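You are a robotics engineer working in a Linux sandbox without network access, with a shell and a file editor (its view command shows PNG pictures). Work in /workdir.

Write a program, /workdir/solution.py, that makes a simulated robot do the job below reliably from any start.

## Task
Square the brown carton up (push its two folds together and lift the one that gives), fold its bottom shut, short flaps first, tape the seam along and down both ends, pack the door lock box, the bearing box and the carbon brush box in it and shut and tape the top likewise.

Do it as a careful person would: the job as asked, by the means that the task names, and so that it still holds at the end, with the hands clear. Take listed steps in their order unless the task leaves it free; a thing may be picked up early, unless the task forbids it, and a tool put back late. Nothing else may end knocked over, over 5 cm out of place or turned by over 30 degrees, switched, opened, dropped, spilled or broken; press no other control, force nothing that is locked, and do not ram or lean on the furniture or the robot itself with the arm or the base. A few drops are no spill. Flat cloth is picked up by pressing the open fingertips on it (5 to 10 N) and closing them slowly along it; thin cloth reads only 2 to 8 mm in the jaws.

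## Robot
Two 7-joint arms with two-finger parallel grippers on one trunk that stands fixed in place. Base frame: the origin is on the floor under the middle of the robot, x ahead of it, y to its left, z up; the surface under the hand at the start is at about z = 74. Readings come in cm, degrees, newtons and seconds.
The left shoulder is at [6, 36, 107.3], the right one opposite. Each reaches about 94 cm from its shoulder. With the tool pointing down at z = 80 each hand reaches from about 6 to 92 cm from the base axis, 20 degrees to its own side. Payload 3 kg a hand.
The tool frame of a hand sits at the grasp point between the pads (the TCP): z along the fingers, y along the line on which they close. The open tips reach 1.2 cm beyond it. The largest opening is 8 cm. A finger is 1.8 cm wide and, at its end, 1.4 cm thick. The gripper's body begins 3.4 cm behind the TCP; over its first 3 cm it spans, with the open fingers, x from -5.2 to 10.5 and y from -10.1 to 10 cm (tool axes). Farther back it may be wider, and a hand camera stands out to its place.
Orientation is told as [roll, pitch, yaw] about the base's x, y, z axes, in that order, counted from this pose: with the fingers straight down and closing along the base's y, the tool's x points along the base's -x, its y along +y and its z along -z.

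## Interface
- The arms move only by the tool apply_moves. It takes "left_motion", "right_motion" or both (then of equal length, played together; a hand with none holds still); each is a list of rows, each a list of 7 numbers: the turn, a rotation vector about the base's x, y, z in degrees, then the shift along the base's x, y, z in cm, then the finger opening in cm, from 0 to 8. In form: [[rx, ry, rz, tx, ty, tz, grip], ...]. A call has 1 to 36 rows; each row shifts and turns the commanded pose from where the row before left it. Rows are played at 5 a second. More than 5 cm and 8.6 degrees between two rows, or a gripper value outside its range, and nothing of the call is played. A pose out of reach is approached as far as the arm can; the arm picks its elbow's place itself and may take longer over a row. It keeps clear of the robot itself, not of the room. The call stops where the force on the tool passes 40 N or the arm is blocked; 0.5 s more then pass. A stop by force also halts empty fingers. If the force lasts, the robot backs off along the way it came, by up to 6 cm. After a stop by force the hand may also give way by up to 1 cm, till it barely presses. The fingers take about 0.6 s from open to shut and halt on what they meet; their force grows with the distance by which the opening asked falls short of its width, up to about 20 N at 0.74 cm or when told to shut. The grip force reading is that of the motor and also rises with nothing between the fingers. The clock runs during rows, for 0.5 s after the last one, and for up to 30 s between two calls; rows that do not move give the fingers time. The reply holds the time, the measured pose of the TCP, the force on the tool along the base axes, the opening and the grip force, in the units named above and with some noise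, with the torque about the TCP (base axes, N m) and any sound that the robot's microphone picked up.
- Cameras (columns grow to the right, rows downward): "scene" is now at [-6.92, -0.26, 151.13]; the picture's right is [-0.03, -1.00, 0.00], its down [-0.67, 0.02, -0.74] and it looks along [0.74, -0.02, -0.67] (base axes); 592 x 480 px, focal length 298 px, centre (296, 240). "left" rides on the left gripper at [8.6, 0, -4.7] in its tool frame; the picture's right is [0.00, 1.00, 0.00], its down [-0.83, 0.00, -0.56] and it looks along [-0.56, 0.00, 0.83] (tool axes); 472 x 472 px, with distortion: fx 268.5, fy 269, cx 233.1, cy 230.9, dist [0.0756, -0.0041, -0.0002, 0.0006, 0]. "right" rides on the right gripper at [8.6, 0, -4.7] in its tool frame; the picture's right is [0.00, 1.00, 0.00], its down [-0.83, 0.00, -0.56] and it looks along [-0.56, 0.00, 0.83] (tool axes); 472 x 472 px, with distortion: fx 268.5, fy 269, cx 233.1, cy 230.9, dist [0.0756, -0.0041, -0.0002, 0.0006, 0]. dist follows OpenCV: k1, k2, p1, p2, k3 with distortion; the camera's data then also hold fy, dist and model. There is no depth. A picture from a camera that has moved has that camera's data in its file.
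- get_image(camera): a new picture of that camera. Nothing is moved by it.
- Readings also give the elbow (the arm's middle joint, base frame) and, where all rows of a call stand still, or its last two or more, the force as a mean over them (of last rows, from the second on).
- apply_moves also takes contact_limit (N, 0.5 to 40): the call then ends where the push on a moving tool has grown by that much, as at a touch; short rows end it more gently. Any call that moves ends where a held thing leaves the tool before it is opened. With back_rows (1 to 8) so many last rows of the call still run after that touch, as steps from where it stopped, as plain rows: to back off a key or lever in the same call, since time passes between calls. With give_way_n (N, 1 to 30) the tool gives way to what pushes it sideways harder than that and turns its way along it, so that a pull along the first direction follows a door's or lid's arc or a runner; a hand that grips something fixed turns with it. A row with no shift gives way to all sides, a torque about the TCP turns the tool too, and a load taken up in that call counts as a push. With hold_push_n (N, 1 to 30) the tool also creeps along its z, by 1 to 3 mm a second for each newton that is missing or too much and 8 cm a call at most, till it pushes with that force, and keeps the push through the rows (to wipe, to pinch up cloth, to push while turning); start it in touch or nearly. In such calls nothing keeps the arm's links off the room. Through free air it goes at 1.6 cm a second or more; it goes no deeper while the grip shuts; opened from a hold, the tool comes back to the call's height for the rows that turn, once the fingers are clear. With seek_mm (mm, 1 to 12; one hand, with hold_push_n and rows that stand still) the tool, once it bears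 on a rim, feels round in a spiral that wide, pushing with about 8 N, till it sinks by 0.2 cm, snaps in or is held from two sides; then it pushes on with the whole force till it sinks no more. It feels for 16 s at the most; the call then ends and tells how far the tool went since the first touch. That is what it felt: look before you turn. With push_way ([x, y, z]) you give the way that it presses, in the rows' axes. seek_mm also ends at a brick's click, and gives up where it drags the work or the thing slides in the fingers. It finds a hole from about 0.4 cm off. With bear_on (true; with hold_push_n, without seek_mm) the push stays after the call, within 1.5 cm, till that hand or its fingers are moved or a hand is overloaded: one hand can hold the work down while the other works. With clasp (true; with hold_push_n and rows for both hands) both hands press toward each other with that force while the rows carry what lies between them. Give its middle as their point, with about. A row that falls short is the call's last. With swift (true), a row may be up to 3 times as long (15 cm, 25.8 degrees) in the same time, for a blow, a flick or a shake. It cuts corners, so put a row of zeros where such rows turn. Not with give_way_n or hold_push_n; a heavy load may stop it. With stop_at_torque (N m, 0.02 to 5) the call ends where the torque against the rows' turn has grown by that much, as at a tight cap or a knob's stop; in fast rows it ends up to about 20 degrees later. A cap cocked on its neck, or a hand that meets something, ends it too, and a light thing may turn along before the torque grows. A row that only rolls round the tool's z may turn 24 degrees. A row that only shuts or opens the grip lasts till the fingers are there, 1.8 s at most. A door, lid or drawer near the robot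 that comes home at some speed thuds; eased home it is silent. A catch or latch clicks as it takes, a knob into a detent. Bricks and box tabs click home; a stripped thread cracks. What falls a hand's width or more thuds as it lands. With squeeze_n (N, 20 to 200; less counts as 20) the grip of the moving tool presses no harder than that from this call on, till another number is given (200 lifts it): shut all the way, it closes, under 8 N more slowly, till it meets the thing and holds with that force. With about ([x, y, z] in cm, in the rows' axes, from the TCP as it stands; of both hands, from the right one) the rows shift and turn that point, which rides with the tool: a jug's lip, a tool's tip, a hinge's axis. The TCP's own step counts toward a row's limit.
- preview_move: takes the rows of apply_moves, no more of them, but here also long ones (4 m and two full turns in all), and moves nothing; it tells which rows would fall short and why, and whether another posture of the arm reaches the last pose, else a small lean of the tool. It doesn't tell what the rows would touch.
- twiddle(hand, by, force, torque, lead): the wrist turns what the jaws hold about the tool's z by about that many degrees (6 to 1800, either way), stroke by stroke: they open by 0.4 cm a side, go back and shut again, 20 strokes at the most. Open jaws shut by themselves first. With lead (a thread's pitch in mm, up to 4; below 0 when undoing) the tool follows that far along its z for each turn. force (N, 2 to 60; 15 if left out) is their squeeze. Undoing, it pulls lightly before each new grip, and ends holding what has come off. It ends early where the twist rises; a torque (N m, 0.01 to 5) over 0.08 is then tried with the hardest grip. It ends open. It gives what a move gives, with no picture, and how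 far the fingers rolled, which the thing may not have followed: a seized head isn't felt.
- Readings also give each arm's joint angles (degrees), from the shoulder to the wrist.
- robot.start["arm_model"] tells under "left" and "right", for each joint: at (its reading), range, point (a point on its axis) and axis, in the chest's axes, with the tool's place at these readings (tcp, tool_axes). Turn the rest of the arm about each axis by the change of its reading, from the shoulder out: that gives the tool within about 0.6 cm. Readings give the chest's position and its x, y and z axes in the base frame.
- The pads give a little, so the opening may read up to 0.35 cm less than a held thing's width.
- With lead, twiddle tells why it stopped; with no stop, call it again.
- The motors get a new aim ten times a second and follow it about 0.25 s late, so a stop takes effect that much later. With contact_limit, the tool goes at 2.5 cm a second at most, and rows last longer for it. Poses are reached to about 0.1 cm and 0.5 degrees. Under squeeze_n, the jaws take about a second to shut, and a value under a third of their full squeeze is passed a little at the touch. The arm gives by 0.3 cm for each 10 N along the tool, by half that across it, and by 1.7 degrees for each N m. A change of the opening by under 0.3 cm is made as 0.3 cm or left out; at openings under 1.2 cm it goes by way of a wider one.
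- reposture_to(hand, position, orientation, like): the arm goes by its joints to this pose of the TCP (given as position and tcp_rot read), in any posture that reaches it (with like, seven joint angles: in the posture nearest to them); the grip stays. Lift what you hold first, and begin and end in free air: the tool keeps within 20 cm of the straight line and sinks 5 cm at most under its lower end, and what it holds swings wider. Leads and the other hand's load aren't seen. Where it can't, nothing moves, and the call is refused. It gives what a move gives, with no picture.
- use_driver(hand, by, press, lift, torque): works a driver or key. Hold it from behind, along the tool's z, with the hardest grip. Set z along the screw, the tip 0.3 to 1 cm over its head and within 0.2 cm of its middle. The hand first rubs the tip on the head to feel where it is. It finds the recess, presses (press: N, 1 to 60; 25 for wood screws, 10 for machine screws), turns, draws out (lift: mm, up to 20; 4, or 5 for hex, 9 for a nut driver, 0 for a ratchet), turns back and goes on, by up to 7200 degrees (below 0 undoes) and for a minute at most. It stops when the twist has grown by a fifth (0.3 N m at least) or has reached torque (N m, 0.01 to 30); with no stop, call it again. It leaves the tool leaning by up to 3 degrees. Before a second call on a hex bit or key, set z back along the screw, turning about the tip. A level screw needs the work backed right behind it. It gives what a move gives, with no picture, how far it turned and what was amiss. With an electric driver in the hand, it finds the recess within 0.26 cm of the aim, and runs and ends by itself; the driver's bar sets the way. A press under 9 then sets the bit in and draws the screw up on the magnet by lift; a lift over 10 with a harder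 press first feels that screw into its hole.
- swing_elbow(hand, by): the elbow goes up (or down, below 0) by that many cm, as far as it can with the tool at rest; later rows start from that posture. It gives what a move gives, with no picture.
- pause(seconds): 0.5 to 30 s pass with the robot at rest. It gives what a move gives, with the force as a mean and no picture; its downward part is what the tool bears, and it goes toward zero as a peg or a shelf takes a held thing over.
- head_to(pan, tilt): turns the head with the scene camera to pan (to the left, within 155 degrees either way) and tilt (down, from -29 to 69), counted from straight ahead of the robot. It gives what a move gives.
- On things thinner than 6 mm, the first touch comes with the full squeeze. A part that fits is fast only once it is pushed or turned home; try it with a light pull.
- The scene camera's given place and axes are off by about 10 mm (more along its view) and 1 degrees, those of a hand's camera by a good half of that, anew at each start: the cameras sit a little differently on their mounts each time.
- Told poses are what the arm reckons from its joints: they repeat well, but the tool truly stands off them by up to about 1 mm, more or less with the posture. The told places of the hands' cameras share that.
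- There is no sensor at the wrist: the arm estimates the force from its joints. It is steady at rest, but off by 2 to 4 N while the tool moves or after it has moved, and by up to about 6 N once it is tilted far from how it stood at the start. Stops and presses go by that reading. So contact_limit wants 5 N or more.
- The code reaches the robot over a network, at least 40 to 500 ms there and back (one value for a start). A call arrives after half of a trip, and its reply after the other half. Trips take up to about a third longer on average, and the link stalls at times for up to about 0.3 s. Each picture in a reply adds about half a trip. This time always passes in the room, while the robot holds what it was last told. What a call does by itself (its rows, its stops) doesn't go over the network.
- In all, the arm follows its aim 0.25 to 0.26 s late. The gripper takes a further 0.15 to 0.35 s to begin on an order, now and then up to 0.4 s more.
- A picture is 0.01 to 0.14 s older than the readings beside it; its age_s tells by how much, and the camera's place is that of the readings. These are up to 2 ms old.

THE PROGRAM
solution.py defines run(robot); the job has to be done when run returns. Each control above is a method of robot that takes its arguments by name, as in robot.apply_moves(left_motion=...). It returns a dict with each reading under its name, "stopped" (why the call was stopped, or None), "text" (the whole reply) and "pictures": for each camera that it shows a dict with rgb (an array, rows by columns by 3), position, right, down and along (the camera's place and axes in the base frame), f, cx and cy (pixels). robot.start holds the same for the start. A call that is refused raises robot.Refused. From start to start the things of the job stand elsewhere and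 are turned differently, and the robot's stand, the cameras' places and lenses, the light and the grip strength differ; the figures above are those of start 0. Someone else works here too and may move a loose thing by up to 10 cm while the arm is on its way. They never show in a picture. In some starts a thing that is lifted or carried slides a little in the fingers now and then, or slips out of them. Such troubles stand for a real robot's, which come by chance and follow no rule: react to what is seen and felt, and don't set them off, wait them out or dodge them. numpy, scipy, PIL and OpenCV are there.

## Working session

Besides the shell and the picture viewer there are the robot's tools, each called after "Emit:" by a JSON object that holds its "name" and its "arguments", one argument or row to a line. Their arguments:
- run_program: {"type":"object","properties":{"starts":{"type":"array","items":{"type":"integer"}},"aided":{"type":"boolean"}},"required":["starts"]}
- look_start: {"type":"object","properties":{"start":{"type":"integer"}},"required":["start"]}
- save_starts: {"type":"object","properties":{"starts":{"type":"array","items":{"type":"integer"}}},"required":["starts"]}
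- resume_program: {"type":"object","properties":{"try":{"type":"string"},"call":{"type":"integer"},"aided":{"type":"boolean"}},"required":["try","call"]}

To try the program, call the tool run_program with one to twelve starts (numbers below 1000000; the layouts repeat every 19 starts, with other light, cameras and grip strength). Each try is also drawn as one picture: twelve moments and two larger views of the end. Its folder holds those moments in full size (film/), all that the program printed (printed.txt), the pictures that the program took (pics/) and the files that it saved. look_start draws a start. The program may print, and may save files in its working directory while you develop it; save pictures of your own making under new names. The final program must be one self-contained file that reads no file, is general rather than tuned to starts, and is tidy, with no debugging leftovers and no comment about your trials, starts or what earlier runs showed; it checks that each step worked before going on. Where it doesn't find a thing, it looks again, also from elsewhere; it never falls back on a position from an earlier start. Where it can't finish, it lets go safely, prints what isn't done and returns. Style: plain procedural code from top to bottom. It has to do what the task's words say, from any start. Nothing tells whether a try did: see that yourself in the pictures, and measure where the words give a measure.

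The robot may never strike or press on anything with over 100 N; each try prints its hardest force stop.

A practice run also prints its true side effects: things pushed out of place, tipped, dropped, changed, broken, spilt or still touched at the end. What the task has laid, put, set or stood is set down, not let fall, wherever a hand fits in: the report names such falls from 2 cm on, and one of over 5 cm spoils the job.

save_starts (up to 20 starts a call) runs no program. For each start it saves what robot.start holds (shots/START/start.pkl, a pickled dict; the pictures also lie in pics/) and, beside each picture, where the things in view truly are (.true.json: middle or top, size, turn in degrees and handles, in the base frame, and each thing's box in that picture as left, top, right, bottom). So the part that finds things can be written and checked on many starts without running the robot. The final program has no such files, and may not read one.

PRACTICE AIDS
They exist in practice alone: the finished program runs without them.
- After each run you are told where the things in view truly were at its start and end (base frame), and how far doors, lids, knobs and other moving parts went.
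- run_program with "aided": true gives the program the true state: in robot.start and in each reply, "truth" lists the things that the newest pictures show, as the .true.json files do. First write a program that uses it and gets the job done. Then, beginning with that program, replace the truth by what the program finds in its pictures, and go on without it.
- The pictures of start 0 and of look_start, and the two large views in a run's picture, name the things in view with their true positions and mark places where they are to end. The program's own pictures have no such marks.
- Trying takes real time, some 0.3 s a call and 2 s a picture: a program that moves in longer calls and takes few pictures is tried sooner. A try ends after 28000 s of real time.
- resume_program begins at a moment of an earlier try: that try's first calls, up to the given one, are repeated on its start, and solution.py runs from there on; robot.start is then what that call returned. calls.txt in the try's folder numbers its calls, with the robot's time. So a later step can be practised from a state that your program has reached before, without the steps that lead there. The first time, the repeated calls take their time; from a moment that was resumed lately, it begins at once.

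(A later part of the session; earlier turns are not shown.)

```bash
cd /workdir/dev; sed -n 400,760p p/c_steps.py
```

```text
    go_both([at(12, 0, -1.2)], site, step=2)
    go_both([at(angle) for angle in range(0, -101, -10)], site, step=1.2)
    go_both([at(-80), at(-60), at(-40), at(-25), at(-25, 9)], site, step=1.5)


def straddle(rim, height):
    """The left hand over the near end of the seam, one fingertip on each long flap."""
    return pose([-6.5, 0, rim + 0.2 + height], upright(0, 40), 7, (0.9, 0, 1.2))


# ---------------------------------------------------------------- the tape

def handle_end(gun, rotation, opening):
    return pose_on(gun, pose([-9.5, 0, TABLE + 2.1], rotation, opening))


def grip_gun(target):
    go(right=[raised(target, 3)])
    if not go(right=[target], step=0.5, contact_limit=12):
        grip('right', 0)
        wait(0.5)
        if 1.8 < width('right') < 2.7:
            return True
    let_go('right')
    return False


def drag_gun(gun, goal):
    """Slide the gun over the table by the end of its handle, turning it by a right angle at the most."""
    rotation = upright(0, GUN_LEAN - 1) if abs(gun[1]) < 50 else upright(0 if -100 < gun[1] < 150 else 180)
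    goal = goal[0], gun[1] + np.clip(goal[1] - gun[1], -90, 90)
    end = handle_end(gun, rotation, 5)
    travel(right=raised(end, 9), height=92)
    if grip_gun(end):
        go(right=[handle_end(between(gun, goal, share), rotation, 0) for share in np.linspace(0, 1, 7)], step=0.8, turn=3)
        let_go('right')
        state['gun'] = goal


def make_way(point):
    """Press on the carton's flaps and slide it to the left, until the right hand has room to reach a point."""
    site, rim = state['carton'], state['form'][0]
    way = point - np.outer(np.arange(0, 21, 4), rotz(bearing('right', point)) @ X)
    goals = [site] + [(site[0] + Y * y, site[1]) for y in np.arange(state['spot'][0][1] + 20 - site[0][1], 3, -3)[::-1]]
    goal = next((goal for goal in goals if gap_to(way, goal, (2 * LONG, 2 * SHORT)) > 13), goals[-1])
    if goal is not site:
        travel(left=straddle(rim, 9), site=site)
        slide('left', straddle(rim, 0), site, goal)
        state['carton'] = goal
        travel(left=rest_pose('left'))


def push_gun(roll, goal):
    """Press on the roll of a lying gun and slide it to a point."""
    make_way(roll)
    heading, far = bearing('right', roll), stretch('right', roll) - REACH
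    point = [-np.clip(far - 8, 0, 4), 0, TABLE + 5.8]
    press = pose(point, upright(0, np.interp(far, [-4, 8], [10, 45])), 1.0, (0.9, 0, 1.2))
    travel(right=raised(press, 6), site=(roll, heading), height=98)
    slide('right', press, (roll, heading), (goal, heading))
    state['gun'] = (state['gun'][0] + goal - roll, state['gun'][1])


def tip_gun(roll, yaw, goal):
    """Take a gun that stands on its roll by that roll, carry it to a point and tip it over there, hub up."""
    rotation = upright(wrap(yaw + 12, 180) - 12, 20)
    top = pose(roll + Z * (TABLE + 9.3), rotation, 8)
    tipped = pose(goal + Z * (TABLE + 9), turn_about(rotz(yaw) @ X, 40) @ rotation, 0)
    make_way(roll)
    travel(right=raised(top, 12), height=100)
    go(right=[top], step=0.5, contact_limit=12)
    grip('right', 0)
    note('pinched', 'scene')
    if width('right') > 4:
        state['gun'] = goal, yaw
        go(right=[pose(point + Z * (TABLE + 11), rotation, 0) for point in (roll, goal)] + [raised(tipped, 1)], step=1.5, turn=4)
        go(right=[tipped], step=0.3, contact_limit=12)
        note('tipped', 'scene')
    grip('right', 8)
    back_off()
    note('toppled', 'scene')
    travel(right=rest_pose('right'))
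    elbows_up('right', allowed=25)


def flip_gun(gun, goal):
    """Let a gun that lies hub down hang by its handle, swing it forward and lay it at a point with the hub up."""
    def lowered(angle):
        point = goal + [18.5 - 28 * cos(angle), 0, TABLE + 2.1 + 28 * sin(angle)]
        return pose(point, turn_about(Y, -angle) @ upright(last), 0)

    yaws = [(yaw_of(upright(gun[1] + half)), 180 - half) for half in (0, 180)]
    first, last = min(yaws, key=lambda pair: np.abs(np.subtract(pair, MID_YAW)).max())
    end = handle_end(gun, upright(first - gun[1]), 6)
    travel(right=raised(end, 9), height=92)
    if grip_gun(end):
        state['gun'] = goal, 0.0
        top = at_height('right', pose([state['edge'] + 22, goal[1] + 4, TABLE], upright(), 0), TABLE + 33)[0]
        grip('right', 0, 22)
        go(right=[pose(top, upright(first), 0)], step=1.2)
        note('hanging', 'scene')
        grip('right', 0)
        go(right=[pose(top, upright(yaw), 0) for yaw in np.linspace(first, last, 4)], turn=5)
        note('turned', 'scene')
        go(right=[raised(lowered(50), 9), lowered(50)], step=1.5, turn=4)
        note('swung', 'scene')
        go(right=[lowered(angle) for angle in range(40, -1, -10)], step=1, turn=3)
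        note('laid', 'scene')
        let_go('right')
        travel(right=rest_pose('right'))
        elbows_up('right', allowed=25)


def take_gun():
    """Grip the gun just behind its roll and lift it a little. Gives the grip."""
    for tries in range(8):
        gun, hub_up = find_gun()
        target = pose_on(gun, pose([0, 0, TABLE + 1.9], upright(0, GUN_LEAN - 1), 5))
        wrist = target[0] - WRIST * target[1][:, 2]
        far = stretch('right', wrist) - (REACH - 1)
        if not hub_up:
            raise Trouble('the tape gun lies upside down')
        if far > 0:
            state.setdefault('gun home', gun)
            drag_gun(gun, (gun[0] - unit([wrist[0] - 6, wrist[1] + 36, 0]) * (far + 2), gun[1]))
            continue
        travel(right=raised(target, 9), height=92)
        if still_at('right', 'tape gun', gun_shape(), gun) and grip_gun(target):
            state.setdefault('gun home', gun)
            if lift('right', 'tape gun', opened(target, 0), tries < 5):
                return opened(target, 0)
    raise Trouble('the tape gun could not be gripped')


def return_gun():
    """Bring the gun back to its place, however it lies."""
    home = state.setdefault('gun home', state['gun'])
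    clearing = np.array([max(72, state['edge'] + 12.7), -49, 0])
    for _ in range(10):
        try:
            gun, hub_up = find_gun()
        except Trouble as trouble:
            print(trouble)
            (roll, yaw), standing = find_roll()
            if standing:
                attempt(tip_gun, roll, yaw, clearing)
            else:
                attempt(push_gun, roll, clearing)
            continue
        end = handle_end(gun, upright(), 0)[0]
        if hub_up and apart(gun, home) < 2 and abs(gun[1] - home[1]) < 10:
            return
        elbows_up('right', allowed=25)
        if stretch('right', end) > REACH + 1.5 or end[1] > state['carton'][0][1] - 19:
            roll = point_on(gun, [HUB[0], HUB[1] if hub_up else -1, 0])
            attempt(push_gun, roll, clearing + roll - gun[0])
        elif hub_up:
            attempt(drag_gun, gun, home)
        else:
            attempt(flip_gun, gun, home[0])
    raise Trouble('the tape gun is not back in its place')


def tape_seam(site, rim, pressing):
    """Lay one strip up the far end, along the seam and down the near end, and cut it."""
    def at(x, z, slope, y=0.0):
        point, rotation, _ = pose([x, y, rim + 0.2 + z], axes(Y, [-cos(slope), 0, sin(slope)]), 0, roller)
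        return point, rotation @ upright().T @ upright(0, GUN_LEAN), 0

    def beside(height, y=5.8):
        return pose([-1, y, rim + 0.2 + height], axes([0, -cos(42), -sin(42)], Y), 8, (0.9, 0, 1.2))

    roller = ROLLER.copy()
    go(left=[pressing], step=0.6)
    go(right=[at(6, 6, 60, -25)], site=site)
    go(right=[at(12, 4, 80, -12), at(12.5, 3.5, 84)], site=site, step=3)
    if has_slid('right', 'tape gun'):
        raise Trouble('the tape gun slid in the fingers')
    for depth in (10.2, 9.5):
        go(right=[at(12.5, -4.8, 86)], site=site, step=2.5)
        go(right=[at(depth, -4.8, 86), at(depth, -3.3, 86)], site=site, step=0.5)
        if 'rip' in state['heard']:
            break
    else:
        raise Trouble('the tape did not stick')
    note('far wall')
    go(right=[at(depth - 0.3, -1.2, 83), at(10.3, 0.3, 80), at(10.3, 2.4, 78), at(9.8, 2.4, 78)], site=site, step=0.5, turn=2)
    go(right=[at(9.8, -1.5, 78)], site=site, step=0.15, contact_limit=7)
    above = state['right'][0][2] - at(9.8, 0, 78)[0][2]
    print('touch', above)
    roller[0] -= np.clip(above, 0.9, 1.6) - 0.95
    go(left=[pressing], step=0.6)
    go(right=[at(9.8, 0.5, 78), at(7, 0.5, 70), at(3, 0.5, 65)], site=site, step=0.5, turn=2)
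    note('third')

    go(left=[straddle(rim, 2), pose([-14, 4, rim + 4], upright(0, 32), 7), pose([-15, 17, rim + 7], upright(-20, 12), 8),
             pose([-6, 22, rim + 9], upright(-75, 25), 8), beside(6, 11), beside(2)], site=site)
    go(left=[beside(-1.0)], site=site, step=0.5)
    note('beside')
    go(right=[at(0, 0.5, 60), at(-6, 0.5, 54), at(-10.3, 0.5, 48), at(-11.5, 0.4, 44), at(-12.4, -0.2, 34), at(-12.4, -1.6, 22)],
       site=site, step=0.7, turn=3)
    note('corner')
    for depth, slope in ((-10.7, 14), (-10.2, 7)):
        go(right=[at(depth, -1.6, slope)], site=site, step=0.5, turn=3)
        if 'rip' in state['heard']:
            break
    note('in')
    go(right=[at(depth + 0.3, -4.5, slope)], site=site, step=0.5)
    note('near wall')
    go(right=[at(-10.7, -4.5, slope) for slope in range(16, 41, 3)], site=site)
    for slope in range(43, 68, 3):
        go(right=[at(-10.7, -4.5, slope)], site=site)
        if 'snap' in state['heard']:
            break
    note('cut')
    go(right=[at(-15, -4.5, 45)], site=site, step=1)
    go(right=[at(-15, 3, 45, -22)], site=site)
    go(left=[beside(3), beside(10, 14)], site=site)


def hold_shut(rim):
    """Press both long flaps level with the left hand. Gives the carton's site."""
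    for _ in range(4):
        site = state['carton']
        travel(left=straddle(rim, 9), site=site)
        go(left=[straddle(rim, -1.0)], site=site, step=0.6)
        try:
            find_carton((rim, 90, 90, ALONG), hands=['right'], least=0.5)
            if apart(state['carton'], site) < 1:
                return state['carton']
        except Trouble as trouble:
            print(trouble)
        go(left=[straddle(rim, 9)], site=site)
        find_carton((rim, 88, 38, ALONG), (rim, 90, 90, ALONG))
    raise Trouble('the flaps could not be held shut')


def use_gun(rim):
    """Hold the flaps shut, fetch the gun, tape the seam and set the gun down again."""
    site = hold_shut(rim)
    pressing = state['left']
    held = take_gun()
    drawn_back = pose([min(held[0][0], site[0][0] + 2), held[0][1], TABLE + 9], held[1], 0)
    try:
        go(right=[drawn_back], step=2.5)
        tape_seam(site, rim, pressing)
    except Slipped:
        state['gun'] = site_at(max(state['right'][0][0], site[0][0]), state['right'][0][1], 0)
        raise
    except Trouble as trouble:
        print(trouble)
        point, rotation, _ = raised(state['right'], 10)
        go(right=[(point, rotation, 0), (point - 22 * Y, rotation, 0)], step=2)
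        go(left=[raised(state['left'], 10)])
        travel(left=rest_pose('left'))
    go(right=[drawn_back, raised(held, 4.5)], step=3)
    set_down('right', held)


def tape_shut(rim):
    for _ in range(5):
        if apart(state['carton'], state['spot']) > 2 or abs(state['carton'][1]) > 6:
            reshape(state['form'], centre, rim)
        if not attempt(use_gun, rim):
            travel(left=rest_pose('left'))
            return_gun()
        if tape_holds(rim):
            return
    raise Trouble('the tape does not hold')


# ---------------------------------------------------------------- the job

def reshape(form, action, *arguments):
    """Work on the carton until it is seen to have a new form."""
    for _ in range(3):
        attempt(action, state['carton'], *arguments)
        if find_carton(form, state['form']) is form:
            return
    raise Trouble('the carton does not take the shape that it should')


def square_up():
    for _ in range(4):
        flat = bring_flat_carton()
        try:
            open_flat_carton(flat)
            find_carton((BOTTOM_RIM, 0, 0, turn_about(Y, -90) @ ACROSS))
            del state['on table']['carton']
            return
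        except Trouble as trouble:
            print(trouble)
            back_off()
    raise Trouble('the carton could not be squared up')


def stand_up():
    reshape((BOTTOM_RIM, 0, 0, ACROSS), tip_over, LONG, [0, 0, 84], -50, 0, 2.6, 86.15)


def fold_shut(rim, flare):
    if flare:
        reshape((rim, 8, flare, ACROSS), raise_flaps, LONG, rim - BOARD)
    reshape((rim, 88, flare, ACROSS), fold_short_flaps, rim)
    reshape((rim, 88, flare, ALONG), spin, SHORT, rim, flare, state['spot'])
    if flare:
        reshape((rim, 88, 0, ALONG), raise_flaps, SHORT, rim)
    reshape((rim, 88, 38, ALONG), fold_long_flaps, rim)


def turn_over():
    reshape((TOP_RIM, 0, 0, turn_about(Y, -90)), tip_over, SHORT, [0, 0, 86.1], -60, 2, 0, 84.3)
    reshape((TOP_RIM, 0, 0, ALONG), tip_over, SHORT, [-1, 0, 85.6], -70, 0, 1.3, 80.3)


def open_out():
    near = X * (state['edge'] + 9 - state['spot'][0][0])
    spots = [(state['spot'][0] + shift, 0.0) for shift in [*np.linspace(0 * X, near, 4), *np.linspace(near + Y, near + 6 * Y, 6)]]
    spot = next((spot for spot in spots if stretch('left', spot[0] + 2.4 * X) <= REACH), spots[-1])
    reshape((TOP_RIM, 0, FLARE, ALONG), bend_flaps_out, SHORT, TOP_RIM)
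    reshape((TOP_RIM, 0, FLARE, ACROSS), spin, LONG, TOP_RIM - BOARD, 0, spot)
    reshape((TOP_RIM, FLARE, FLARE, ACROSS), bend_flaps_out, LONG, TOP_RIM - BOARD)


def pack_boxes():
    travel(right=rest_pose('right'))
    for name in BOXES:
        pack(name)
    find_carton(state['form'])


STEPS = (('look over the table', survey, ()),
         ('make room', make_room, ()),
         ('square the carton up', square_up, ()),
         ('stand it bottom up', stand_up, ()),
         ('fold the bottom shut', fold_shut, (BOTTOM_RIM, 0)),
         ('tape the bottom', tape_shut, (BOTTOM_RIM,)),
         ('turn the carton over', turn_over, ()),
         ('bend the top flaps out', open_out, ()),
         ('pack the boxes', pack_boxes, ()),
         ('fold the top shut', fold_shut, (TOP_RIM, FLARE)),
         ('tape the top', tape_shut, (TOP_RIM,)),
         ('put the gun back', return_gun, ()))


def run(robot):
    state.update(robot=robot, reply=robot.start, left=(None, None, 8), right=(None, None, 8))
    state.update(left=measured('left'), right=measured('right'))
    for number, (_, step, arguments) in enumerate(STEPS):
        try:
            step(*arguments)
        except (Trouble, robot.Refused) as trouble:
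            print('Stopped: %s. Not done: %s.' % (trouble, ', '.join(name for name, _, _ in STEPS[number:])))
            back_off()
            return
    travel(rest_pose('left'), rest_pose('right'))
```

```bash
cd /workdir/dev; cat p/v1.py p/v2.py
```

```text
# ---------------------------------------------------------------- pictures

def picture(hand):
    """A new picture. Its tint, the logs of red over green and of green over blue, is blind to shadows."""
    view = dict(state['robot'].get_image(camera=hand)['pictures'][hand], hand=hand)
    logs = np.log(cv2.GaussianBlur(view['rgb'].astype(np.float32), (0, 0), 0.7) + 3)
    view['tint'] = logs[..., :2] - logs[..., 1:]
    return view


def camera(view):
    """The camera's place and axes, corrected for the way it sits on its mount."""
    told = np.column_stack([view['right'], view['down'], view['along']])
    mount = state['mount'][view['hand']]
    return view['position'] + told @ mount[:3], told @ Rotation.from_rotvec(mount[3:], degrees=True).as_matrix()


def project(view, points):
    place, rotation = camera(view)
    local = (points - place) @ rotation
    x, y = np.moveaxis(np.clip(local[..., :2] / np.maximum(local[..., 2:], 0.1), -2, 2), -1, 0)
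    k1, k2, p1, p2, k3 = view['dist']
    r2 = x * x + y * y
    gain = 1 + r2 * (k1 + r2 * (k2 + r2 * k3)) + 2 * (p1 * y + p2 * x)
    return np.stack([(x * gain + p2 * r2) * view['f'] + view['cx'], (y * gain + p1 * r2) * view['fy'] + view['cy']], -1)


def sample(image, pixels):
    """An image's values at pixels; NaN outside it and where the fingers are."""
    rows, columns = pixels[..., 1], pixels[..., 0]
    values = map_coordinates(image, [rows, columns], order=1, cval=np.nan)
    return np.where(rows < FINGER_ROW, values, np.nan)


def tint_at(view, points):
    return np.stack([sample(view['tint'][..., layer], project(view, points)) for layer in (0, 1)], -1)


def table_tint(views):
    """The tint of the bare table, which is paler than the carton that covers part of it."""
    points = np.array([[x, y, TABLE] for x in range(66, 89, 2) for y in range(-64, 23, 2)], float)
    tints = np.concatenate([tint_at(view, points) for view in views])
    tints = tints[np.isfinite(tints[:, 0])]
    tint = np.percentile(tints, 25, axis=0)
    for _ in range(3):
        tint = np.median(tints[np.linalg.norm(tints - tint, axis=1) < 0.08], axis=0)
    return tint


def likeness(view, colour):
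    """How far each pixel's tint has gone from the table's toward a colour, from 0 to 1."""
    (a, b), spread = COLOURS[colour]
    tint = view['tint'] - state['table tint'][view['hand']]
    along, across = tint @ [a, b] / (a * a + b * b), np.abs(tint @ [-b, a]) / (a * a + b * b)
    like = np.clip(along, 0, 1) * np.clip(3 - 2 * across / (spread * np.maximum(along, 1)), 0, 1)
    like = like.astype(np.float32)
    if colour == 'carton':
        return like
    # The other things are convex and bear white labels, which are filled in.
    blobs = cv2.morphologyEx((like > 0.5).astype(np.uint8), cv2.MORPH_CLOSE, np.ones((5, 5), np.uint8))
    filled = np.zeros(like.shape, np.float32)
    for contour in cv2.findContours(blobs, cv2.RETR_EXTERNAL, cv2.CHAIN_APPROX_SIMPLE)[0]:
        cv2.fillConvexPoly(filled, cv2.convexHull(contour), 1)
    return filled


# ---------------------------------------------------------------- shapes, as arrays of four-cornered faces

def block(low, high):
    corners = np.array([[x, y, z] for x in (low[0], high[0]) for y in (low[1], high[1]) for z in (low[2], high[2])], float)
    return corners[[[0, 1, 3, 2], [4, 5, 7, 6], [0, 1, 5, 4], [2, 3, 7, 6], [0, 2, 6, 4], [1, 3, 7, 5]]]


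def box_shape(size):
    return block([-size[0] / 2, -size[1] / 2, TABLE], [size[0] / 2, size[1] / 2, TABLE + size[2]])


def gun_shape(hub_up=True):
    """Its red parts: the handle and the hub of the roll. Upside down, its side plate hides much of both."""
    angles = np.linspace(0, 360, 19) if hub_up else np.linspace(25, 155, 9)
    rim = HUB + 3.6 * np.column_stack([cos(angles), sin(angles), 0 * angles])
    hub = [[HUB if hub_up else (rim[0] + rim[-1]) / 2, *rim[i:i + 3]] for i in range(0, len(rim) - 1, 2)]
    if hub_up:
        return np.concatenate([block([-11.5, -1.05, TABLE + 0.9], [1.1, 1.05, TABLE + 4.1]), hub])
    return np.concatenate([block([-11.5, -1.05, TABLE + 2], [-2.5, 1.05, TABLE + 3.2]), hub]) * [1, -1, 1]


def roll_shape(turn):
    """The gun's tape, from the roll to the roller, turned from standing on edge with the roller straight ahead."""
    rim = [[5.4 * cos(angle), 0, 5.4 * sin(angle)] for angle in np.linspace(70, 290, 7)] + [[13, 0, -1.2], [13, 0, 1.2]]
    left, right = (np.array(rim + rim[:2]) + Y * y for y in (2.4, -2.4))
    faces = np.array([[left[i], left[i + 1], right[i + 1], right[i]] for i in range(9)]
                     + [[side[8], *side[i:i + 3]] for side in (left, right) for i in (0, 2, 4, 6)]) @ turn.T
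    return faces + Z * (TABLE + 0.1 - faces[..., 2].min())


def flat_shape():
    return block([-12.1, -23.8, TABLE], [12.1, 9.8, TABLE + 0.8])


def carton_shape(rim, leans, turn, skew):
    """The squared carton, turned from having its length along x. Its upper flaps lean inward, short ones first."""
    faces = [[[a * LONG, b * SHORT, TABLE] for a, b in ((1, 1), (1, -1), (-1, -1), (-1, 1))]]
    walls = [(side, LONG, SHORT, rim - BOARD) for side in (X, -X)] + [(side, SHORT, LONG, rim) for side in (Y, -Y)]
    for (side, half, breadth, hinge), lean in zip(walls, leans):
        foot, knee, along = side * half + Z * TABLE, side * half + Z * hinge, np.cross(Z, side)
        tip, wide, narrow = knee + turn_about(along, -lean) @ Z * FLAP, along * breadth, along * (breadth - BOARD)
        faces.append([foot - wide, foot + wide, knee + wide, knee - wide])
        faces.append([knee - narrow, knee + narrow, tip + narrow, tip - narrow])
    faces = (np.array(faces) - Z * (rim - WALL / 2)) @ turn.T
    leaning = int(turn[2, 2] < 0.5)
    faces[..., leaning] += faces[..., leaning + 1] * sin(skew)
    return faces + Z * (TABLE - faces[..., 2].min())


def edge_points(faces, count=10):
    shares = (np.arange(count)[:, None] + 0.5) / count
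    return faces[:, :, None] + shares * (np.roll(faces, -1, axis=1) - faces)[:, :, None]


def cover(view, faces, zoom=1):
    """The pixels that faces hide."""
    mask = np.zeros(np.array(view['tint'].shape[:2]) * zoom, np.uint8)
    for face in project(view, np.concatenate([faces[:, :, None], edge_points(faces)], axis=2)):
        cv2.fillPoly(mask, [np.round(face.reshape(-1, 2) * zoom * 8).astype(np.int32)], 1, shift=3)
    return mask


def outline(view, faces):
    """Which edge points lie on the outline in a picture, its outward normals there and their shares of its length."""
    pixels = project(view, edge_points(faces))
    steps = np.gradient(pixels, axis=2).reshape(-1, 2)
    pixels, lengths = pixels.reshape(-1, 2), np.linalg.norm(steps, axis=1) + 1e-6
    normals = steps[:, ::-1] * [1, -1] / lengths[:, None]
    mask = cover(view, faces, 3)
    ahead, behind = (map_coordinates(mask, (3 * (pixels + way * normals)).T[::-1], order=0, mode='nearest')
                     for way in (1.2, -1.2))
    chosen = np.flatnonzero(ahead != behind)
    return chosen, (normals * (1.0 - 2 * ahead[:, None]))[chosen], lengths[chosen]


def search(views, colour, shape, guess, shift, spin):
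    """The site on a grid around a guess at which a shape's outline has the colour inside it and not outside."""
    offsets = np.arange(-shift, shift + 0.1)
    shifts = np.array([[x, y, 0] for x in offsets for y in offsets])
    reaches = [0.7 * view['f'] / np.linalg.norm(guess[0] + Z * TABLE - view['position']) for view in views]
    likes = [cv2.GaussianBlur(likeness(view, colour), (0, 0), reach / 3) for view, reach in zip(views, reaches)]
    step = np.degrees(1 / np.abs(shape[..., :2]).max())
    best = 0, guess
    for yaw in guess[1] + step * np.arange(-round(spin / step), round(spin / step) + 1):
        faces, scores = point_on((guess[0], yaw), shape), np.zeros(len(shifts))
        for view, like, reach in zip(views, likes, reaches):
            chosen, normals, lengths = outline(view, faces)
            if len(chosen):
                picks = np.searchsorted(np.cumsum(lengths), np.linspace(0.01, 0.99, 60) * lengths.sum())
                pixels = project(view, edge_points(faces).reshape(-1, 3)[chosen[picks]] + shifts[:, None])
                outward = reach * normals[picks]
                scores += np.nansum(sample(like, pixels - outward) - sample(like, pixels + outward), axis=1)
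        if scores.max() > best[0]:
            best = scores.max(), (guess[0] + shifts[scores.argmax()], yaw)
    return best[1]


def fit_outlines(views, colours, faces_at, start, slack):
    """Adjust numbers, each by about its slack, until the things that they place match their outlines in the pictures.

    Gives the numbers and the share of the outlines that is borne out.
    """
    likes = [(thing, view, likeness(view, colour)) for thing, colour in enumerate(colours) for view in views]
    fit = start = np.array(start, float)
    for reach in (9, 7, 5, 4, 3):
        things, marks, borne, whole = faces_at(fit), [], 0, 1e-6
        for thing, view, like in likes:
            chosen, normals, lengths = outline(view, things[thing])
            pixels = project(view, edge_points(things[thing]).reshape(-1, 3)[chosen])
            profiles = sample(like, pixels[:, None] + np.arange(-reach, reach + 1)[:, None] * normals[:, None])
            drops = profiles[:, 0] - profiles[:, -1]
            good = np.isfinite(profiles).all(axis=1) & (drops > 0.4)
            offsets = (profiles[good] - profiles[good, -1:]).sum(axis=1) / drops[good] - reach - 0.5
            marks.append((thing, view, chosen[good], normals[good], pixels[good] + offsets[:, None] * normals[good],
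                          np.sqrt(lengths[good] / 10) * drops[good]))
            borne += lengths[good][np.abs(offsets) < 2].sum()
            whole += np.where(np.isfinite(drops), lengths, 0.5 * lengths).sum()

        def misses(trial):
            points = [edge_points(faces).reshape(-1, 3) for faces in faces_at(trial)]
            return np.concatenate([weights * ((project(view, points[thing][chosen]) - pixels) * normals).sum(axis=1)
                                   for thing, view, chosen, normals, pixels, weights in marks] + [(trial - start) / slack])

        fit = least_squares(misses, fit, loss='soft_l1', f_scale=reach / 6, x_scale='jac', max_nfev=10).x
    return fit, borne / whole


def locate(views, colour, shape_of, guess, shift, spin, slack=()):
    """Find a thing within a shift and a spin of a guess. Its shape may give in further ways, each by about its slack.

    Gives its site and the share of its outline that is borne out.
    """
    site = search(views, colour, shape_of(*np.zeros(len(slack))), guess, shift, spin)
    fit, share = fit_outlines(views, [colour], lambda fit: [point_on(site_at(*fit[:3]), shape_of(*fit[3:]))],
                              [*site[0][:2], site[1], *np.zeros(len(slack))], [3, 3, 20, *slack])
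    return site_at(*fit[:3]), share, fit[3:]


def calibrate(views, things):
    """Correct the cameras' mounts, so that all pictures agree on where things of known shape lie."""
    def faces_at(fit):
        state['mount'] = dict(zip(SIDE, fit[:12].reshape(2, 6)))
        return [point_on(site_at(*place), shape) for place, (_, shape, _) in zip(fit[12:].reshape(-1, 3), things)]

    places = [[*site[0][:2], site[1]] for _, _, site in things]
    fit, _ = fit_outlines(views, [thing[0] for thing in things], faces_at, np.r_[np.zeros(12), np.ravel(places)],
                          [0.4] * 12 + [3, 3, 20] * len(things))
    faces_at(fit)


def table_edges(views):
    """The table's front and left edges."""
    xs, ys = np.arange(44, 90, 0.25), np.arange(-50, 64, 0.25)
    points = np.stack(np.broadcast_arrays(xs[:, None], ys, TABLE), -1)
    strays = np.array([np.linalg.norm(tint_at(view, points) - state['table tint'][view['hand']], axis=2) for view in views])
    hits, looks = (strays < 0.08).sum(axis=0), np.isfinite(strays).sum(axis=0) + 1e-6
    front = np.argmax(hits[:, ys < 20].sum(axis=1) > 0.35 * looks[:, ys < 20].sum(axis=1))
    off_table = (ys > 15) & (hits[front:].sum(axis=0) < 0.25 * looks[front:].sum(axis=0))
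    return xs[front], min([ys[-1], *ys[off_table]])


# ---------------------------------------------------------------- finding things

def survey():
    """Look over the table from several sides, find all things and choose the spot to work on."""
    shapes = {'carton': flat_shape(), 'tape gun': gun_shape(), **{name: box_shape(size) for name, size in BOXES.items()}}
    areas = {'carton': (SIDE, site_at(72, -15, 0), 18, 50), 'tape gun': (['right'], site_at(76, -55, 10), 20, 55),
             **{name: (['left'], site_at(73, 14, 0), 26, 90) for name in BOXES}}
    for wider in (0, 8, 16):
        views = []
        for heading, distance, lean in ((-55, 42, 15), (-15, 34, 25), (45, 42, 15), (-5, 52, 5)):
            aims = [[74, side * (25 + wider / 2) - 15, TABLE] for side in (1, -1)]
            travel(*[gaze(aim, heading, distance, lean) for aim in aims], height=98)
            views += [picture(hand) for hand in SIDE]
        state['mount'] = {hand: np.zeros(6) for hand in SIDE}
        state['table tint'] = {hand: table_tint([view for view in views if view['hand'] == hand]) for hand in SIDE}
        views_of = {name: [view for view in views if view['hand'] in area[0]][-4:] for name, area in areas.items()}
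        sites = {name: search(views_of[name], name, shapes[name], middle, shift + wider, spin + 2 * wider)
                 for name, (_, middle, shift, spin) in areas.items()}
        sites = {name: locate(views_of[name], name, lambda: shapes[name], site, 0, 0)[0] for name, site in sites.items()}
        calibrate(views, [(name, shapes[name], site) for name, site in sites.items()])
        fits = {name: [locate([view], name, lambda: shapes[name], site, 0, 0) for view in views_of[name]]
                for name, site in sites.items()}
        found = {name: max(fits[name], key=lambda fit: fit[1]) for name in sites}
        missing = [name for name, fit in found.items() if fit[1] < 0.6]
        if not missing:
            break
    else:
        raise Trouble('not found: ' + ', '.join(missing))
    elbows_up(*SIDE)
    state['edge'], state['left edge'] = table_edges(views)
    state['carton'], state['gun'] = found['carton'][0], found['tape gun'][0]
    state['on table'] = {name: (found[name][0], size) for name, size in BOXES.items()}
    state['on table']['carton'] = ((point_on(state['carton'], [0, -7, 0]), state['carton'][1]), (24.3, 34))
    beside_gun = point_on(state['gun'], [[7, 9.5, 0], [-12, 2, 0], [19, -2, 0]])[:, 1].max() + 33
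    state['spot'] = site_at(np.clip(70, state['edge'] + 10, state['edge'] + 12.5),
                            max(beside_gun, min(-6, state['left edge'] - 44)), 0)


def on_table(points, margin):
    return points[:, 0].min() > state['edge'] + margin and points[:, 1].max() < state['left edge'] - margin


def find(hand, name, shapes, guess, distance, spin):
    """Look at a thing where it was last. If it is not seen there, look from farther off and from other sides.

    Gives its site and which of the shapes it has, the first being the likeliest.
    """
    for aside, farther in ((0, 0), (0, 6), (-30, 12), (30, 12), (0, 18), (0, 3)):
        middle = point_on(guess, shapes[0].mean(axis=(0, 1)))
        travel(**{hand: gaze_from_shoulder(hand, middle, distance + farther, aside)}, height=distance + 64)
        views = [picture(hand)]
        fits = [locate(views, name, lambda: shape, guess, 13 + farther, spin) for shape in shapes]
        best = max(range(len(shapes)), key=lambda k: fits[k][1] + 0.06 * (k == 0))
        site, share, _ = fits[best]
        if share > 0.68 and apart(site, guess) < 12:
            return site, best
        if share > 0.45:
            guess = site
    raise Trouble('the %s is not to be seen' % name)


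def still_at(hand, name, shape, site, least=0.5):
    """A last look from where the hand hovers. A site that was doubted and then found again is trusted."""
    found, share, _ = locate([picture(hand)], name, lambda: shape, site, 0, 0)
    doubted = state.pop('doubted', BASE)
    if (share > least and apart(found, site) < 0.8) or apart(doubted, site) < 0.4:
        return True
    state['doubted'] = site
    return False


def find_box(name):
    """Its site and its size as it lies, on whichever face that is."""
    site, size = state['on table'][name]
    sizes = [(*sorted(np.delete(size, up), reverse=True), size[up]) for up in (2, 1, 0)]
    site, which = find('left', name, [box_shape(size) for size in sizes], site, 28, 90)
    state['on table'][name] = site, sizes[which]
    return state['on table'][name]


def find_gun():
    """Its site and whether it lies with the hub up."""
    (place, yaw), which = find('right', 'tape gun', [gun_shape(True), gun_shape(False)], state['gun'], 34, 180)
    state['gun'] = place, wrap(yaw)
    return state['gun'], which == 0


def find_roll():
    """The site of the gun's roll of tape, and whether the gun stands on it. It is looked for all round the carton."""
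    turns = turn_about(X, 90), turn_about(Y, -50), turn_about(Y, 20)
    for place in [state['gun'][0], *point_on(state['spot'], [[20, -16, 0], [12, -44, 0], [16, 10, 0]])]:
        views = []
        for aside in (-30, 30):
            travel(right=gaze_from_shoulder('right', place + Z * (TABLE + 3), 46, aside), height=98)
            views.append(picture('right'))
        fits = [locate(views, 'tape', lambda: roll_shape(turn), (place, 0.0), 24, 180) for turn in turns]
        best = max(range(len(fits)), key=lambda k: fits[k][1])
        site, share, _ = fits[best]
        if share > 0.3 and gap_to(site[0], state['carton'], (2 * LONG, 2 * SHORT)) > 1:
            state['gun'] = site
            return site, best > 0
    raise Trouble('the roll of tape is not to be seen')


def find_flat():
    state['carton'], _ = find('right', 'carton', [flat_shape()], state['carton'], 42, 40)
    return state['carton']


def find_carton(*forms, hands=SIDE, least=0.7):
    """Find the squared carton and tell which form it has: its rim, the leans of its short and long flaps, its turn."""
    def fit(rim, short, long, turn):
        def shape_of(*gives):
            return carton_shape(rim, np.add([short, short, long, long], gives[:4]), turn, gives[4])

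        site, share, gives = locate(views, 'carton', shape_of, state['carton'], 12, 15 + 3 * farther, (6, 6, 6, 6, 3))
        return share - max(0, np.abs(gives).max() - 12) / 50, site

    for heading, farther in ((55, 0), (40, 5), (70, 10)):
        middle = state['carton'][0] + Z * (max(forms[0][0], 84) - 4)
        travel(**{hand: gaze(middle, -heading * SIDE[hand], 45 + farther, 12) for hand in hands})
        elbows_up(*hands)
        views = state['views'] = [picture(hand) for hand in hands]
        (score, site), form = max(((fit(*form), form) for form in forms), key=lambda pair: pair[0][0])
        if score > least:
            state['carton'], state['form'] = site, form
            return form
    raise Trouble('the carton is not seen in the shape that it should have')


def box_is_packed(name, site):
    view = picture('left')
    mouth = point_on(site, [[[a * SHORT, b * LONG, TOP_RIM] for a, b in ((1, 1), (1, -1), (-1, -1), (-1, 1))]])
    return (likeness(view, name) * cover(view, mouth))[:FINGER_ROW].sum() > 600


def held_pixels(hand, name):
    """Where a held thing shows in front of the fingers. The gun's handle is so near that it is partly black."""
    view = picture(hand)
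    if name in BOXES:
        return likeness(dict(view, tint=view['tint'][:FINGER_ROW + 45, 100:-100]), name) > 0.5
    red = view['tint'][..., 0] - state['table tint'][hand][0] > 0.5
    return (red | (view['rgb'].max(axis=2) < 25))[:FINGER_ROW]


def has_slid(hand, name):
    """Whether a held thing has moved in the hand's picture since the last look."""
    before = state['as gripped']
    now = state['as gripped'] = held_pixels(hand, name)
    print('  seat', name, before.mean().round(3), ((now & before).sum() / (now | before).sum()).round(3))
    return (now & before).sum() < (0.75 if name in BOXES else 0.9) * (now | before).sum()


def tape_holds(rim):
    """Whether the carton is shut, with tape on both sides of the seam all along and down the near end."""
    travel(right=gaze([-LONG, 0, rim - 3], 10, 24, 32), site=state['carton'], height=rim + 12)
    end_view = picture('right')
    find_carton((rim, 90, 90, ALONG), (rim, 88, 38, ALONG))
    site, views = state['carton'], state['views'] + [end_view]
    line = [[x, 0, rim + 0.2] for x in range(-9, 10, 2)] + [[-LONG - 0.2, 0, rim - depth] for depth in (1, 2, 3)]
    on, beside = (point_on(site, [line + Y * y, line - Y * y]) for y in (0.9, 4.5))
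    contrasts = np.nan_to_num([np.linalg.norm(tint_at(view, on) - tint_at(view, beside), axis=2) for view in views])
    print('tape', np.round(contrasts.max(axis=0).min(axis=0) * 100))
    return contrasts.max(axis=0).min() > 0.18
```

```bash
cd /workdir/dev; cp -r p p_ctx7; python build.py check x=x8.py from=079_start150:5 stop=6; cat p/z_run.py p/d_check.py; python wall.py ../runs/079_start*
```

```text
resume runs/079_start150 call 121

import pickle as _pk, traceback as _tb
RESUME = %r
STOP = %r
_print = print
def print(*a):
    with open('debug.txt', 'a') as d: _print(*a, file=d)
    if str(a[0]).startswith(('NOT DONE', 'ALL DONE', 'the ', 'CHECK')): _print(*a)
class _Count:
    def __init__(self, robot): self._r = robot; self.n = 0; self.start = robot.start; self.Refused = robot.Refused
    def __getattr__(self, k):
        f = getattr(self._r, k)
        def call(*a, **kw):
            self.n += 1
            r = f(*a, **kw)
            if k != 'get_image' and 'time' in r:
                with open('debug.txt', 'a') as d: d.write('      c%%d %%s t%%.1f %%s %%s %%s\n' %% (self.n, k[:5], r['time'], ' '.join("| %%s %%s F%%s w%%s" %% (h[0], np.round(r[h + '_position'], 1).tolist(), np.round(r[h + '_wrist_force']).astype(int).tolist(), r[h + '_gripper_width']) for h in SIDE), r.get('heard') or '', r['stopped'] or ''))
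            return r
        return call
def run(robot):
    robot = _Count(robot)
    state.update(robot=robot, reply=robot.start, left=(None, None, 8), right=(None, None, 8))
    state.update(left=measured('left'), right=measured('right'))
    first = 0
    if RESUME:
        first, robot.n, saved = _pk.loads(RESUME)
        state.update(saved)
    for number, (name, step, arguments) in enumerate(STEPS):
        if number < first: continue
        with open('stages.pkl', 'ab') as f: _pk.dump((number, robot.n, {k: v for k, v in state.items() if k not in ('robot', 'reply', 'views', 'T')}), f)
        if number == STOP: return
        print('#', number, name, 'call', robot.n, 't', state['reply']['time'])
        try:
            step(*arguments)
        except Exception as trouble:
            print('NOT DONE:', name, '-', repr(trouble)[:200], '| line', [f.name + ':' + str(f.lineno) for f in _tb.extract_tb(trouble.__traceback__)][1:])
            note('trouble', 'scene')
            return
    travel(rest_pose('left'), rest_pose('right'))
    print('ALL DONE', state['reply']['time'])


# ---- dev logging
import pickle, sys, inspect
_picture, _locate = picture, locate
def snap(cam, tag, **meta):
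    r = state['robot'].get_image(camera=cam)
    T = state['T'] = {t['name'].replace('brown carton ', ''): t for t in r.get('truth', [])}
    pic = dict(r['pictures'][cam]); raw = dict(pic)
    pic['rgb'] = cv2.imencode('.png', pic['rgb'])[1]
    keep = {k: state.get(k) for k in ('carton', 'form', 'mount', 'table tint', 'gun', 'on table')}
    with open('log.pkl', 'ab') as f: pickle.dump(dict(tag=tag, cam=cam, pic=pic, truth=T, reply={k: v for k, v in state['reply'].items() if k not in ('pictures', 'text', 'truth')}, state=keep, **meta), f)
    return raw
def picture(hand):
    view = dict(snap(hand, ' '.join(f.function for f in inspect.stack()[1:4] if f.function != '<listcomp>')), hand=hand)
    logs = np.log(cv2.GaussianBlur(view['rgb'].astype(np.float32), (0, 0), 0.7) + 3)
    view['tint'] = logs[..., :2] - logs[..., 1:]
    view['T'] = state['T']
    return view
def flaps(T):
    return ' '.join(''.join(w[0] + w[1] * (w in ('back', 'bottom')) for w in k.split()) + '=%.0f' % t['now'] for k, t in sorted(T.items()) if 'now' in t)
def locate(views, colour, shape_of, guess, shift, spin, slack=()):
    site, share, x = _locate(views, colour, shape_of, guess, shift, spin, slack)
    T = {}
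    for v in views: T.update(v['T'])
    t = None; P = lambda k: np.array(T[k]['centre'])
    if colour in BOXES and colour in T: t = P(colour), T[colour]['yaw']
    if colour == 'tape gun' and 'red tape gun' in T: g = T['red tape gun']; t = np.array(g['handles'][0]) + rotz(g['yaw']) @ X * 5.8, g['yaw']
    if colour == 'carton' and 'brown carton' in T:
        if not len(slack): t = P('brown carton'), T['brown carton']['yaw']
        elif 'back wall' in T: t = (P('brown carton') + P('back wall')) / 2, T['brown carton']['yaw']
    who = inspect.stack()[1].function
    if who not in ('survey', '<genexpr>', '<dictcomp>') and share > 0.0:
        print('  see', who, colour, np.round(site[0][:2], 1), round(site[1], 1), 'share %.2f' % share, np.round(x).astype(int), 'moved', np.round(site[0] - guess[0], 1)[:2],
              'ERR' if t else '', *((np.round(site[0] - t[0], 2)[:2], round(wrap(site[1] - t[1], 90), 1)) if t else ()), flaps(T) if len(slack) else '')
    return site, share, x
def note(tag, cam=None):
    r = state['reply']
    print(tag, 't%.0f' % r['time'], *["| %s %s F%s w%s q%s" % (h[0], np.round(r[h + '_position'], 1).tolist(), np.round(r[h + '_wrist_force']).astype(int).tolist(), r[h + '_gripper_width'], np.round(r[h + '_joint angles']).astype(int).tolist()) for h in SIDE], state.get('heard'))
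    if cam:
        snap(cam, 'note ' + tag); g = state['T'].get('red tape gun'); print('   gun', g and (g['centre'], g['yaw'], g['tilt'], g['foot_top_z'], g['handles']))
_survey = survey
def survey():
    _survey(); print('spot', state['spot'], state['edge'], state['left edge'], state['on table'], state['gun'], state['mount'])
STEPS = (('look over the table', survey, ()),) + STEPS[1:]
```

View /tmp/m.png

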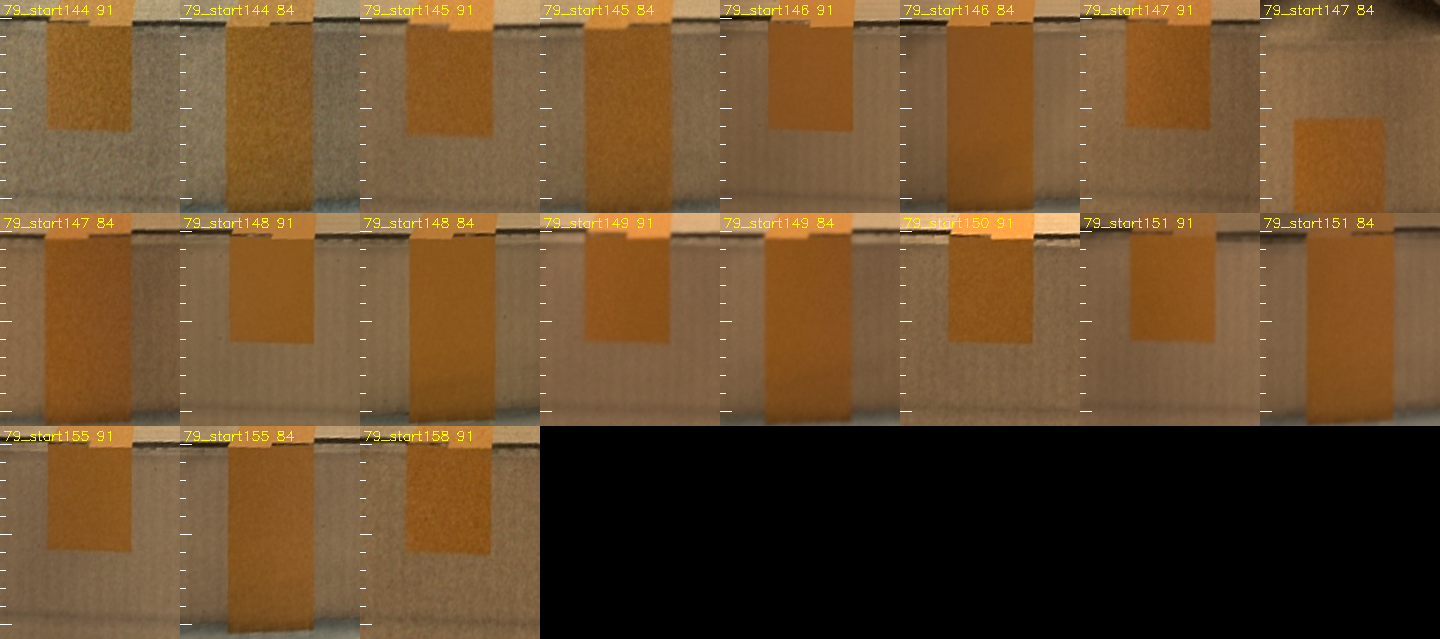

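Emit:
{"name": "resume_program", "arguments": {
  "try": "runs/079_start150",
  "call": 121,
  "aided": true
}}

```text
start 150: the program ran to its end; ended at 1060 s after 353 calls; force stops 0; side effects: none; picture: runs/081_start150/film.png
truly, at the start (base frame, cm): brown carton middle [75.6, -16.2, 74.2], turned -123.0 degrees; door lock box middle [68.1, 13.5, 76.0], turned -76.0 degrees; brown carton inside top [71.8, -13.8, 81.3], turned -123.0 degrees; bearing box middle [65.8, 1.3, 75.0], turned -97.0 degrees; carbon brush box middle [87.4, 9.0, 75.3], turned 104.0 degrees; brown carton right bottom flap middle [59.4, -25.9, 74.4], turned to -0.0 degrees (shut 90.0, open 0.0); brown carton right wall middle [66.2, -30.4, 74.4], turned to 2.0 degrees (shut 90.0, open 0.0); brown carton back bottom flap middle [60.7, -23.2, 75.1], turned to 0.0 degrees (shut 90.0, open 0.0); brown carton back wall middle [67.9, -27.9, 75.1], turned to 178.0 degrees (shut 90.0, open 0.0); brown carton right top flap middle [73.2, -34.9, 74.4], turned to -0.0 degrees (shut 90.0, open 0.0); brown carton back top flap middle [75.1, -32.6, 75.1], turned to 0.0 degrees (shut 90.0, open 0.0); brown carton front bottom flap middle [68.4, -11.5, 74.2], turned to 0.0 degrees (shut 90.0, open 0.0); brown carton left bottom flap middle [70.3, -9.2, 74.8], turned to 0.0 degrees (shut 90.0, open 0.0); brown carton left wall middle [77.2, -13.7, 74.8], turned to 2.0 degrees (shut 90.0, open 0.0); red tape gun middle [84.7, -47.7, 76.9], turned 36.0 degrees; brown carton front top flap middle [82.8, -20.9, 74.2], turned to 0.0 degrees (shut 90.0, open 0.0)
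truly, at the end (base frame, cm): brown carton middle [66.9, -13.0, 86.1], turned 0.0 degrees; door lock box middle [61.0, 27.9, 76.0], turned -90.0 degrees; brown carton inside top [66.9, -5.8, 90.6], turned 0.0 degrees; bearing box middle [71.0, 26.0, 75.0], turned 180.0 degrees; carbon brush box middle [72.1, 35.1, 75.3], turned 180.0 degrees; brown carton front bottom flap middle [66.9, -10.1, 93.3], turned to 53.2 degrees (shut 90.0, open 0.0); brown carton back bottom flap middle [67.5, -1.5, 93.4], turned to 53.2 degrees (shut 90.0, open 0.0); brown carton left bottom flap middle [60.6, -6.0, 90.9], turned to 89.4 degrees (shut 90.0, open 0.0); brown carton right bottom flap middle [73.8, -5.6, 90.8], turned to 89.6 degrees (shut 90.0, open 0.0); brown carton back wall middle [67.5, 1.4, 86.1], turned to 92.8 degrees (shut 90.0, open 0.0); brown carton left wall middle [57.0, -5.9, 86.1], turned to 87.2 degrees (shut 90.0, open 0.0); brown carton right wall middle [77.4, -5.7, 86.1], turned to 87.2 degrees (shut 90.0, open 0.0); brown carton front top flap middle [66.9, -13.0, 77.5], turned to 0.2 degrees (shut 90.0, open 0.0); brown carton back top flap middle [67.5, 1.3, 77.5], turned to 1.1 degrees (shut 90.0, open 0.0)
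truly, parts that move: brown carton right bottom flap turns from 90 (shut) to 0 (open) degrees: -0 at the start, -0 to 168 on the way, 89.6 at the end; brown carton right wall turns from 90 (shut) to 0 (open) degrees: 2 at the start, 2 to 135 on the way, 87.2 at the end; brown carton back bottom flap turns from 90 (shut) to 0 (open) degrees: 0 at the start, -1.5 to 90.3 on the way, 53.2 at the end; brown carton back wall turns from 90 (shut) to 0 (open) degrees: 178 at the start, 45 to 178 on the way, 92.8 at the end; brown carton right top flap turns from 90 (shut) to 0 (open) degrees: -0 at the start, -0 to -0 on the way, 0 at the end; brown carton back top flap turns from 90 (shut) to 0 (open) degrees: 0 at the start, -0.6 to 1.9 on the way, 1.1 at the end; brown carton front bottom flap turns from 90 (shut) to 0 (open) degrees: 0 at the start, -1.5 to 90.3 on the way, 53.2 at the end; brown carton left bottom flap turns from 90 (shut) to 0 (open) degrees: 0 at the start, 0 to 165.9 on the way, 89.4 at the end
CHECK drop 2 0.69 [ 14.  -2. 113.] ([30.1, -12.0, 76.7], -96.0, 176)
the gun was dropped
CHECK back 182 [-1.1  5.1  0. ] -1
CHECK drop 2 0.43 [ 13.  -9. 114.] ([20.4, -22.6, 78.9], 166.0, 90)
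the gun was dropped
CHECK back 154 [-1.8  0.2  0. ] 0
CHECK drop 1 0.66 [  0. -28. 109.] ([4.0, -26.5, 103.8], 11.0, 90)
the gun was dropped
the tape gun is not to be seen
CHECK back 212 [-3.4  0.3  0. ] -1
CHECK drop 1 0.94 [  0. -24. 115.] ([2.9, -24.0, 107.8], 37.0, 97)
the gun was dropped
the tape gun is not to be seen
CHECK back 205 [-1.9  0.2  0. ] 0
```

```bash
cd /workdir/runs; for d in 079_start* 074_start*; do echo $d $(grep -m1 '^spot' $d/debug.txt | cut -c1-90); done
```

```text
079_start144 spot (array([ 64.25, -10. , 0. ]), 0.0) 51.75 34.0 {'door lock box': ((array([59.20597
079_start145 spot (array([64.25 , -3.3778886, 0. ]), 0.0) 51.75 49.25 {'door lock box': ((ar
079_start146 spot (array([64.25 , 1.72486813, 0. ]), 0.0) 51.75 49.5 {'door lock box': ((
079_start147 spot (array([64.25, -9.5 , 0. ]), 0.0) 51.75 34.5 {'door lock box': ((array([80.21599246
079_start148 spot (array([64., -6., 0.]), 0.0) 51.5 44.25 {'door lock box': ((array([78.50285067, 14.4
079_start149 spot (array([64. , -9.75, 0. ]), 0.0) 51.5 34.25 {'door lock box': ((array([62.84968133
079_start150 spot (array([69., -6., 0.]), 0.0) 56.5 39.25 {'door lock box': ((array([68.16516235, 13.5
079_start151 spot (array([ 64. , -14.5, 0. ]), 0.0) 51.5 29.5 {'door lock box': ((array([78.78171093,
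079_start155 spot (array([ 64. , -14.5, 0. ]), 0.0) 51.5 29.5 {'door lock box': ((array([66.64607017,
079_start158 spot (array([71.25, -6. , 0. ]), 0.0) 61.25 39.5 {'door lock box': ((array([70.63966705
074_start134 spot (array([64. , -9.5, 0. ]), 0.0) 51.5 34.5 {'door lock box': ((array([69.69601858, 0
074_start136 spot (array([ 64. , -14.75, 0. ]), 0.0) 51.5 29.25 {'door lock box': ((array([66.67011
074_start137 spot (array([64., -6., 0.]), 0.0) 51.5 39.25 {'door lock box': ((array([88.61769334, 17.0
074_start138 spot (array([64.25, -6. , 0. ]), 0.0) 51.75 44.25 {'door lock box': ((array([79.0628946
074_start139 spot (array([71., -6., 0.]), 0.0) 61.0 39.75 {'door lock box': ((array([70.58559513, 2.6
074_start140 spot (array([64.25, -6. , 0. ]), 0.0) 51.75 39.25 {'door lock box': ((array([64.7754620
074_start141 spot (array([64., -6., 0.]), 0.0) 51.5 44.25 {'door lock box': ((array([59.42846974, 23.8
074_start142 spot (array([64.25, -6. , 0. ]), 0.0) 51.75 39.25 {'door lock box': ((array([68.1232659
074_start143 spot (array([64., -6., 0.]), 0.0) 51.5 39.0 {'door lock box': ((array([75.86740268, 19.27
074_start152 spot (array([ 69. , -14.5, 0. ]), 0.0) 56.5 29.5 {'door lock box': ((array([61.15068296,
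```

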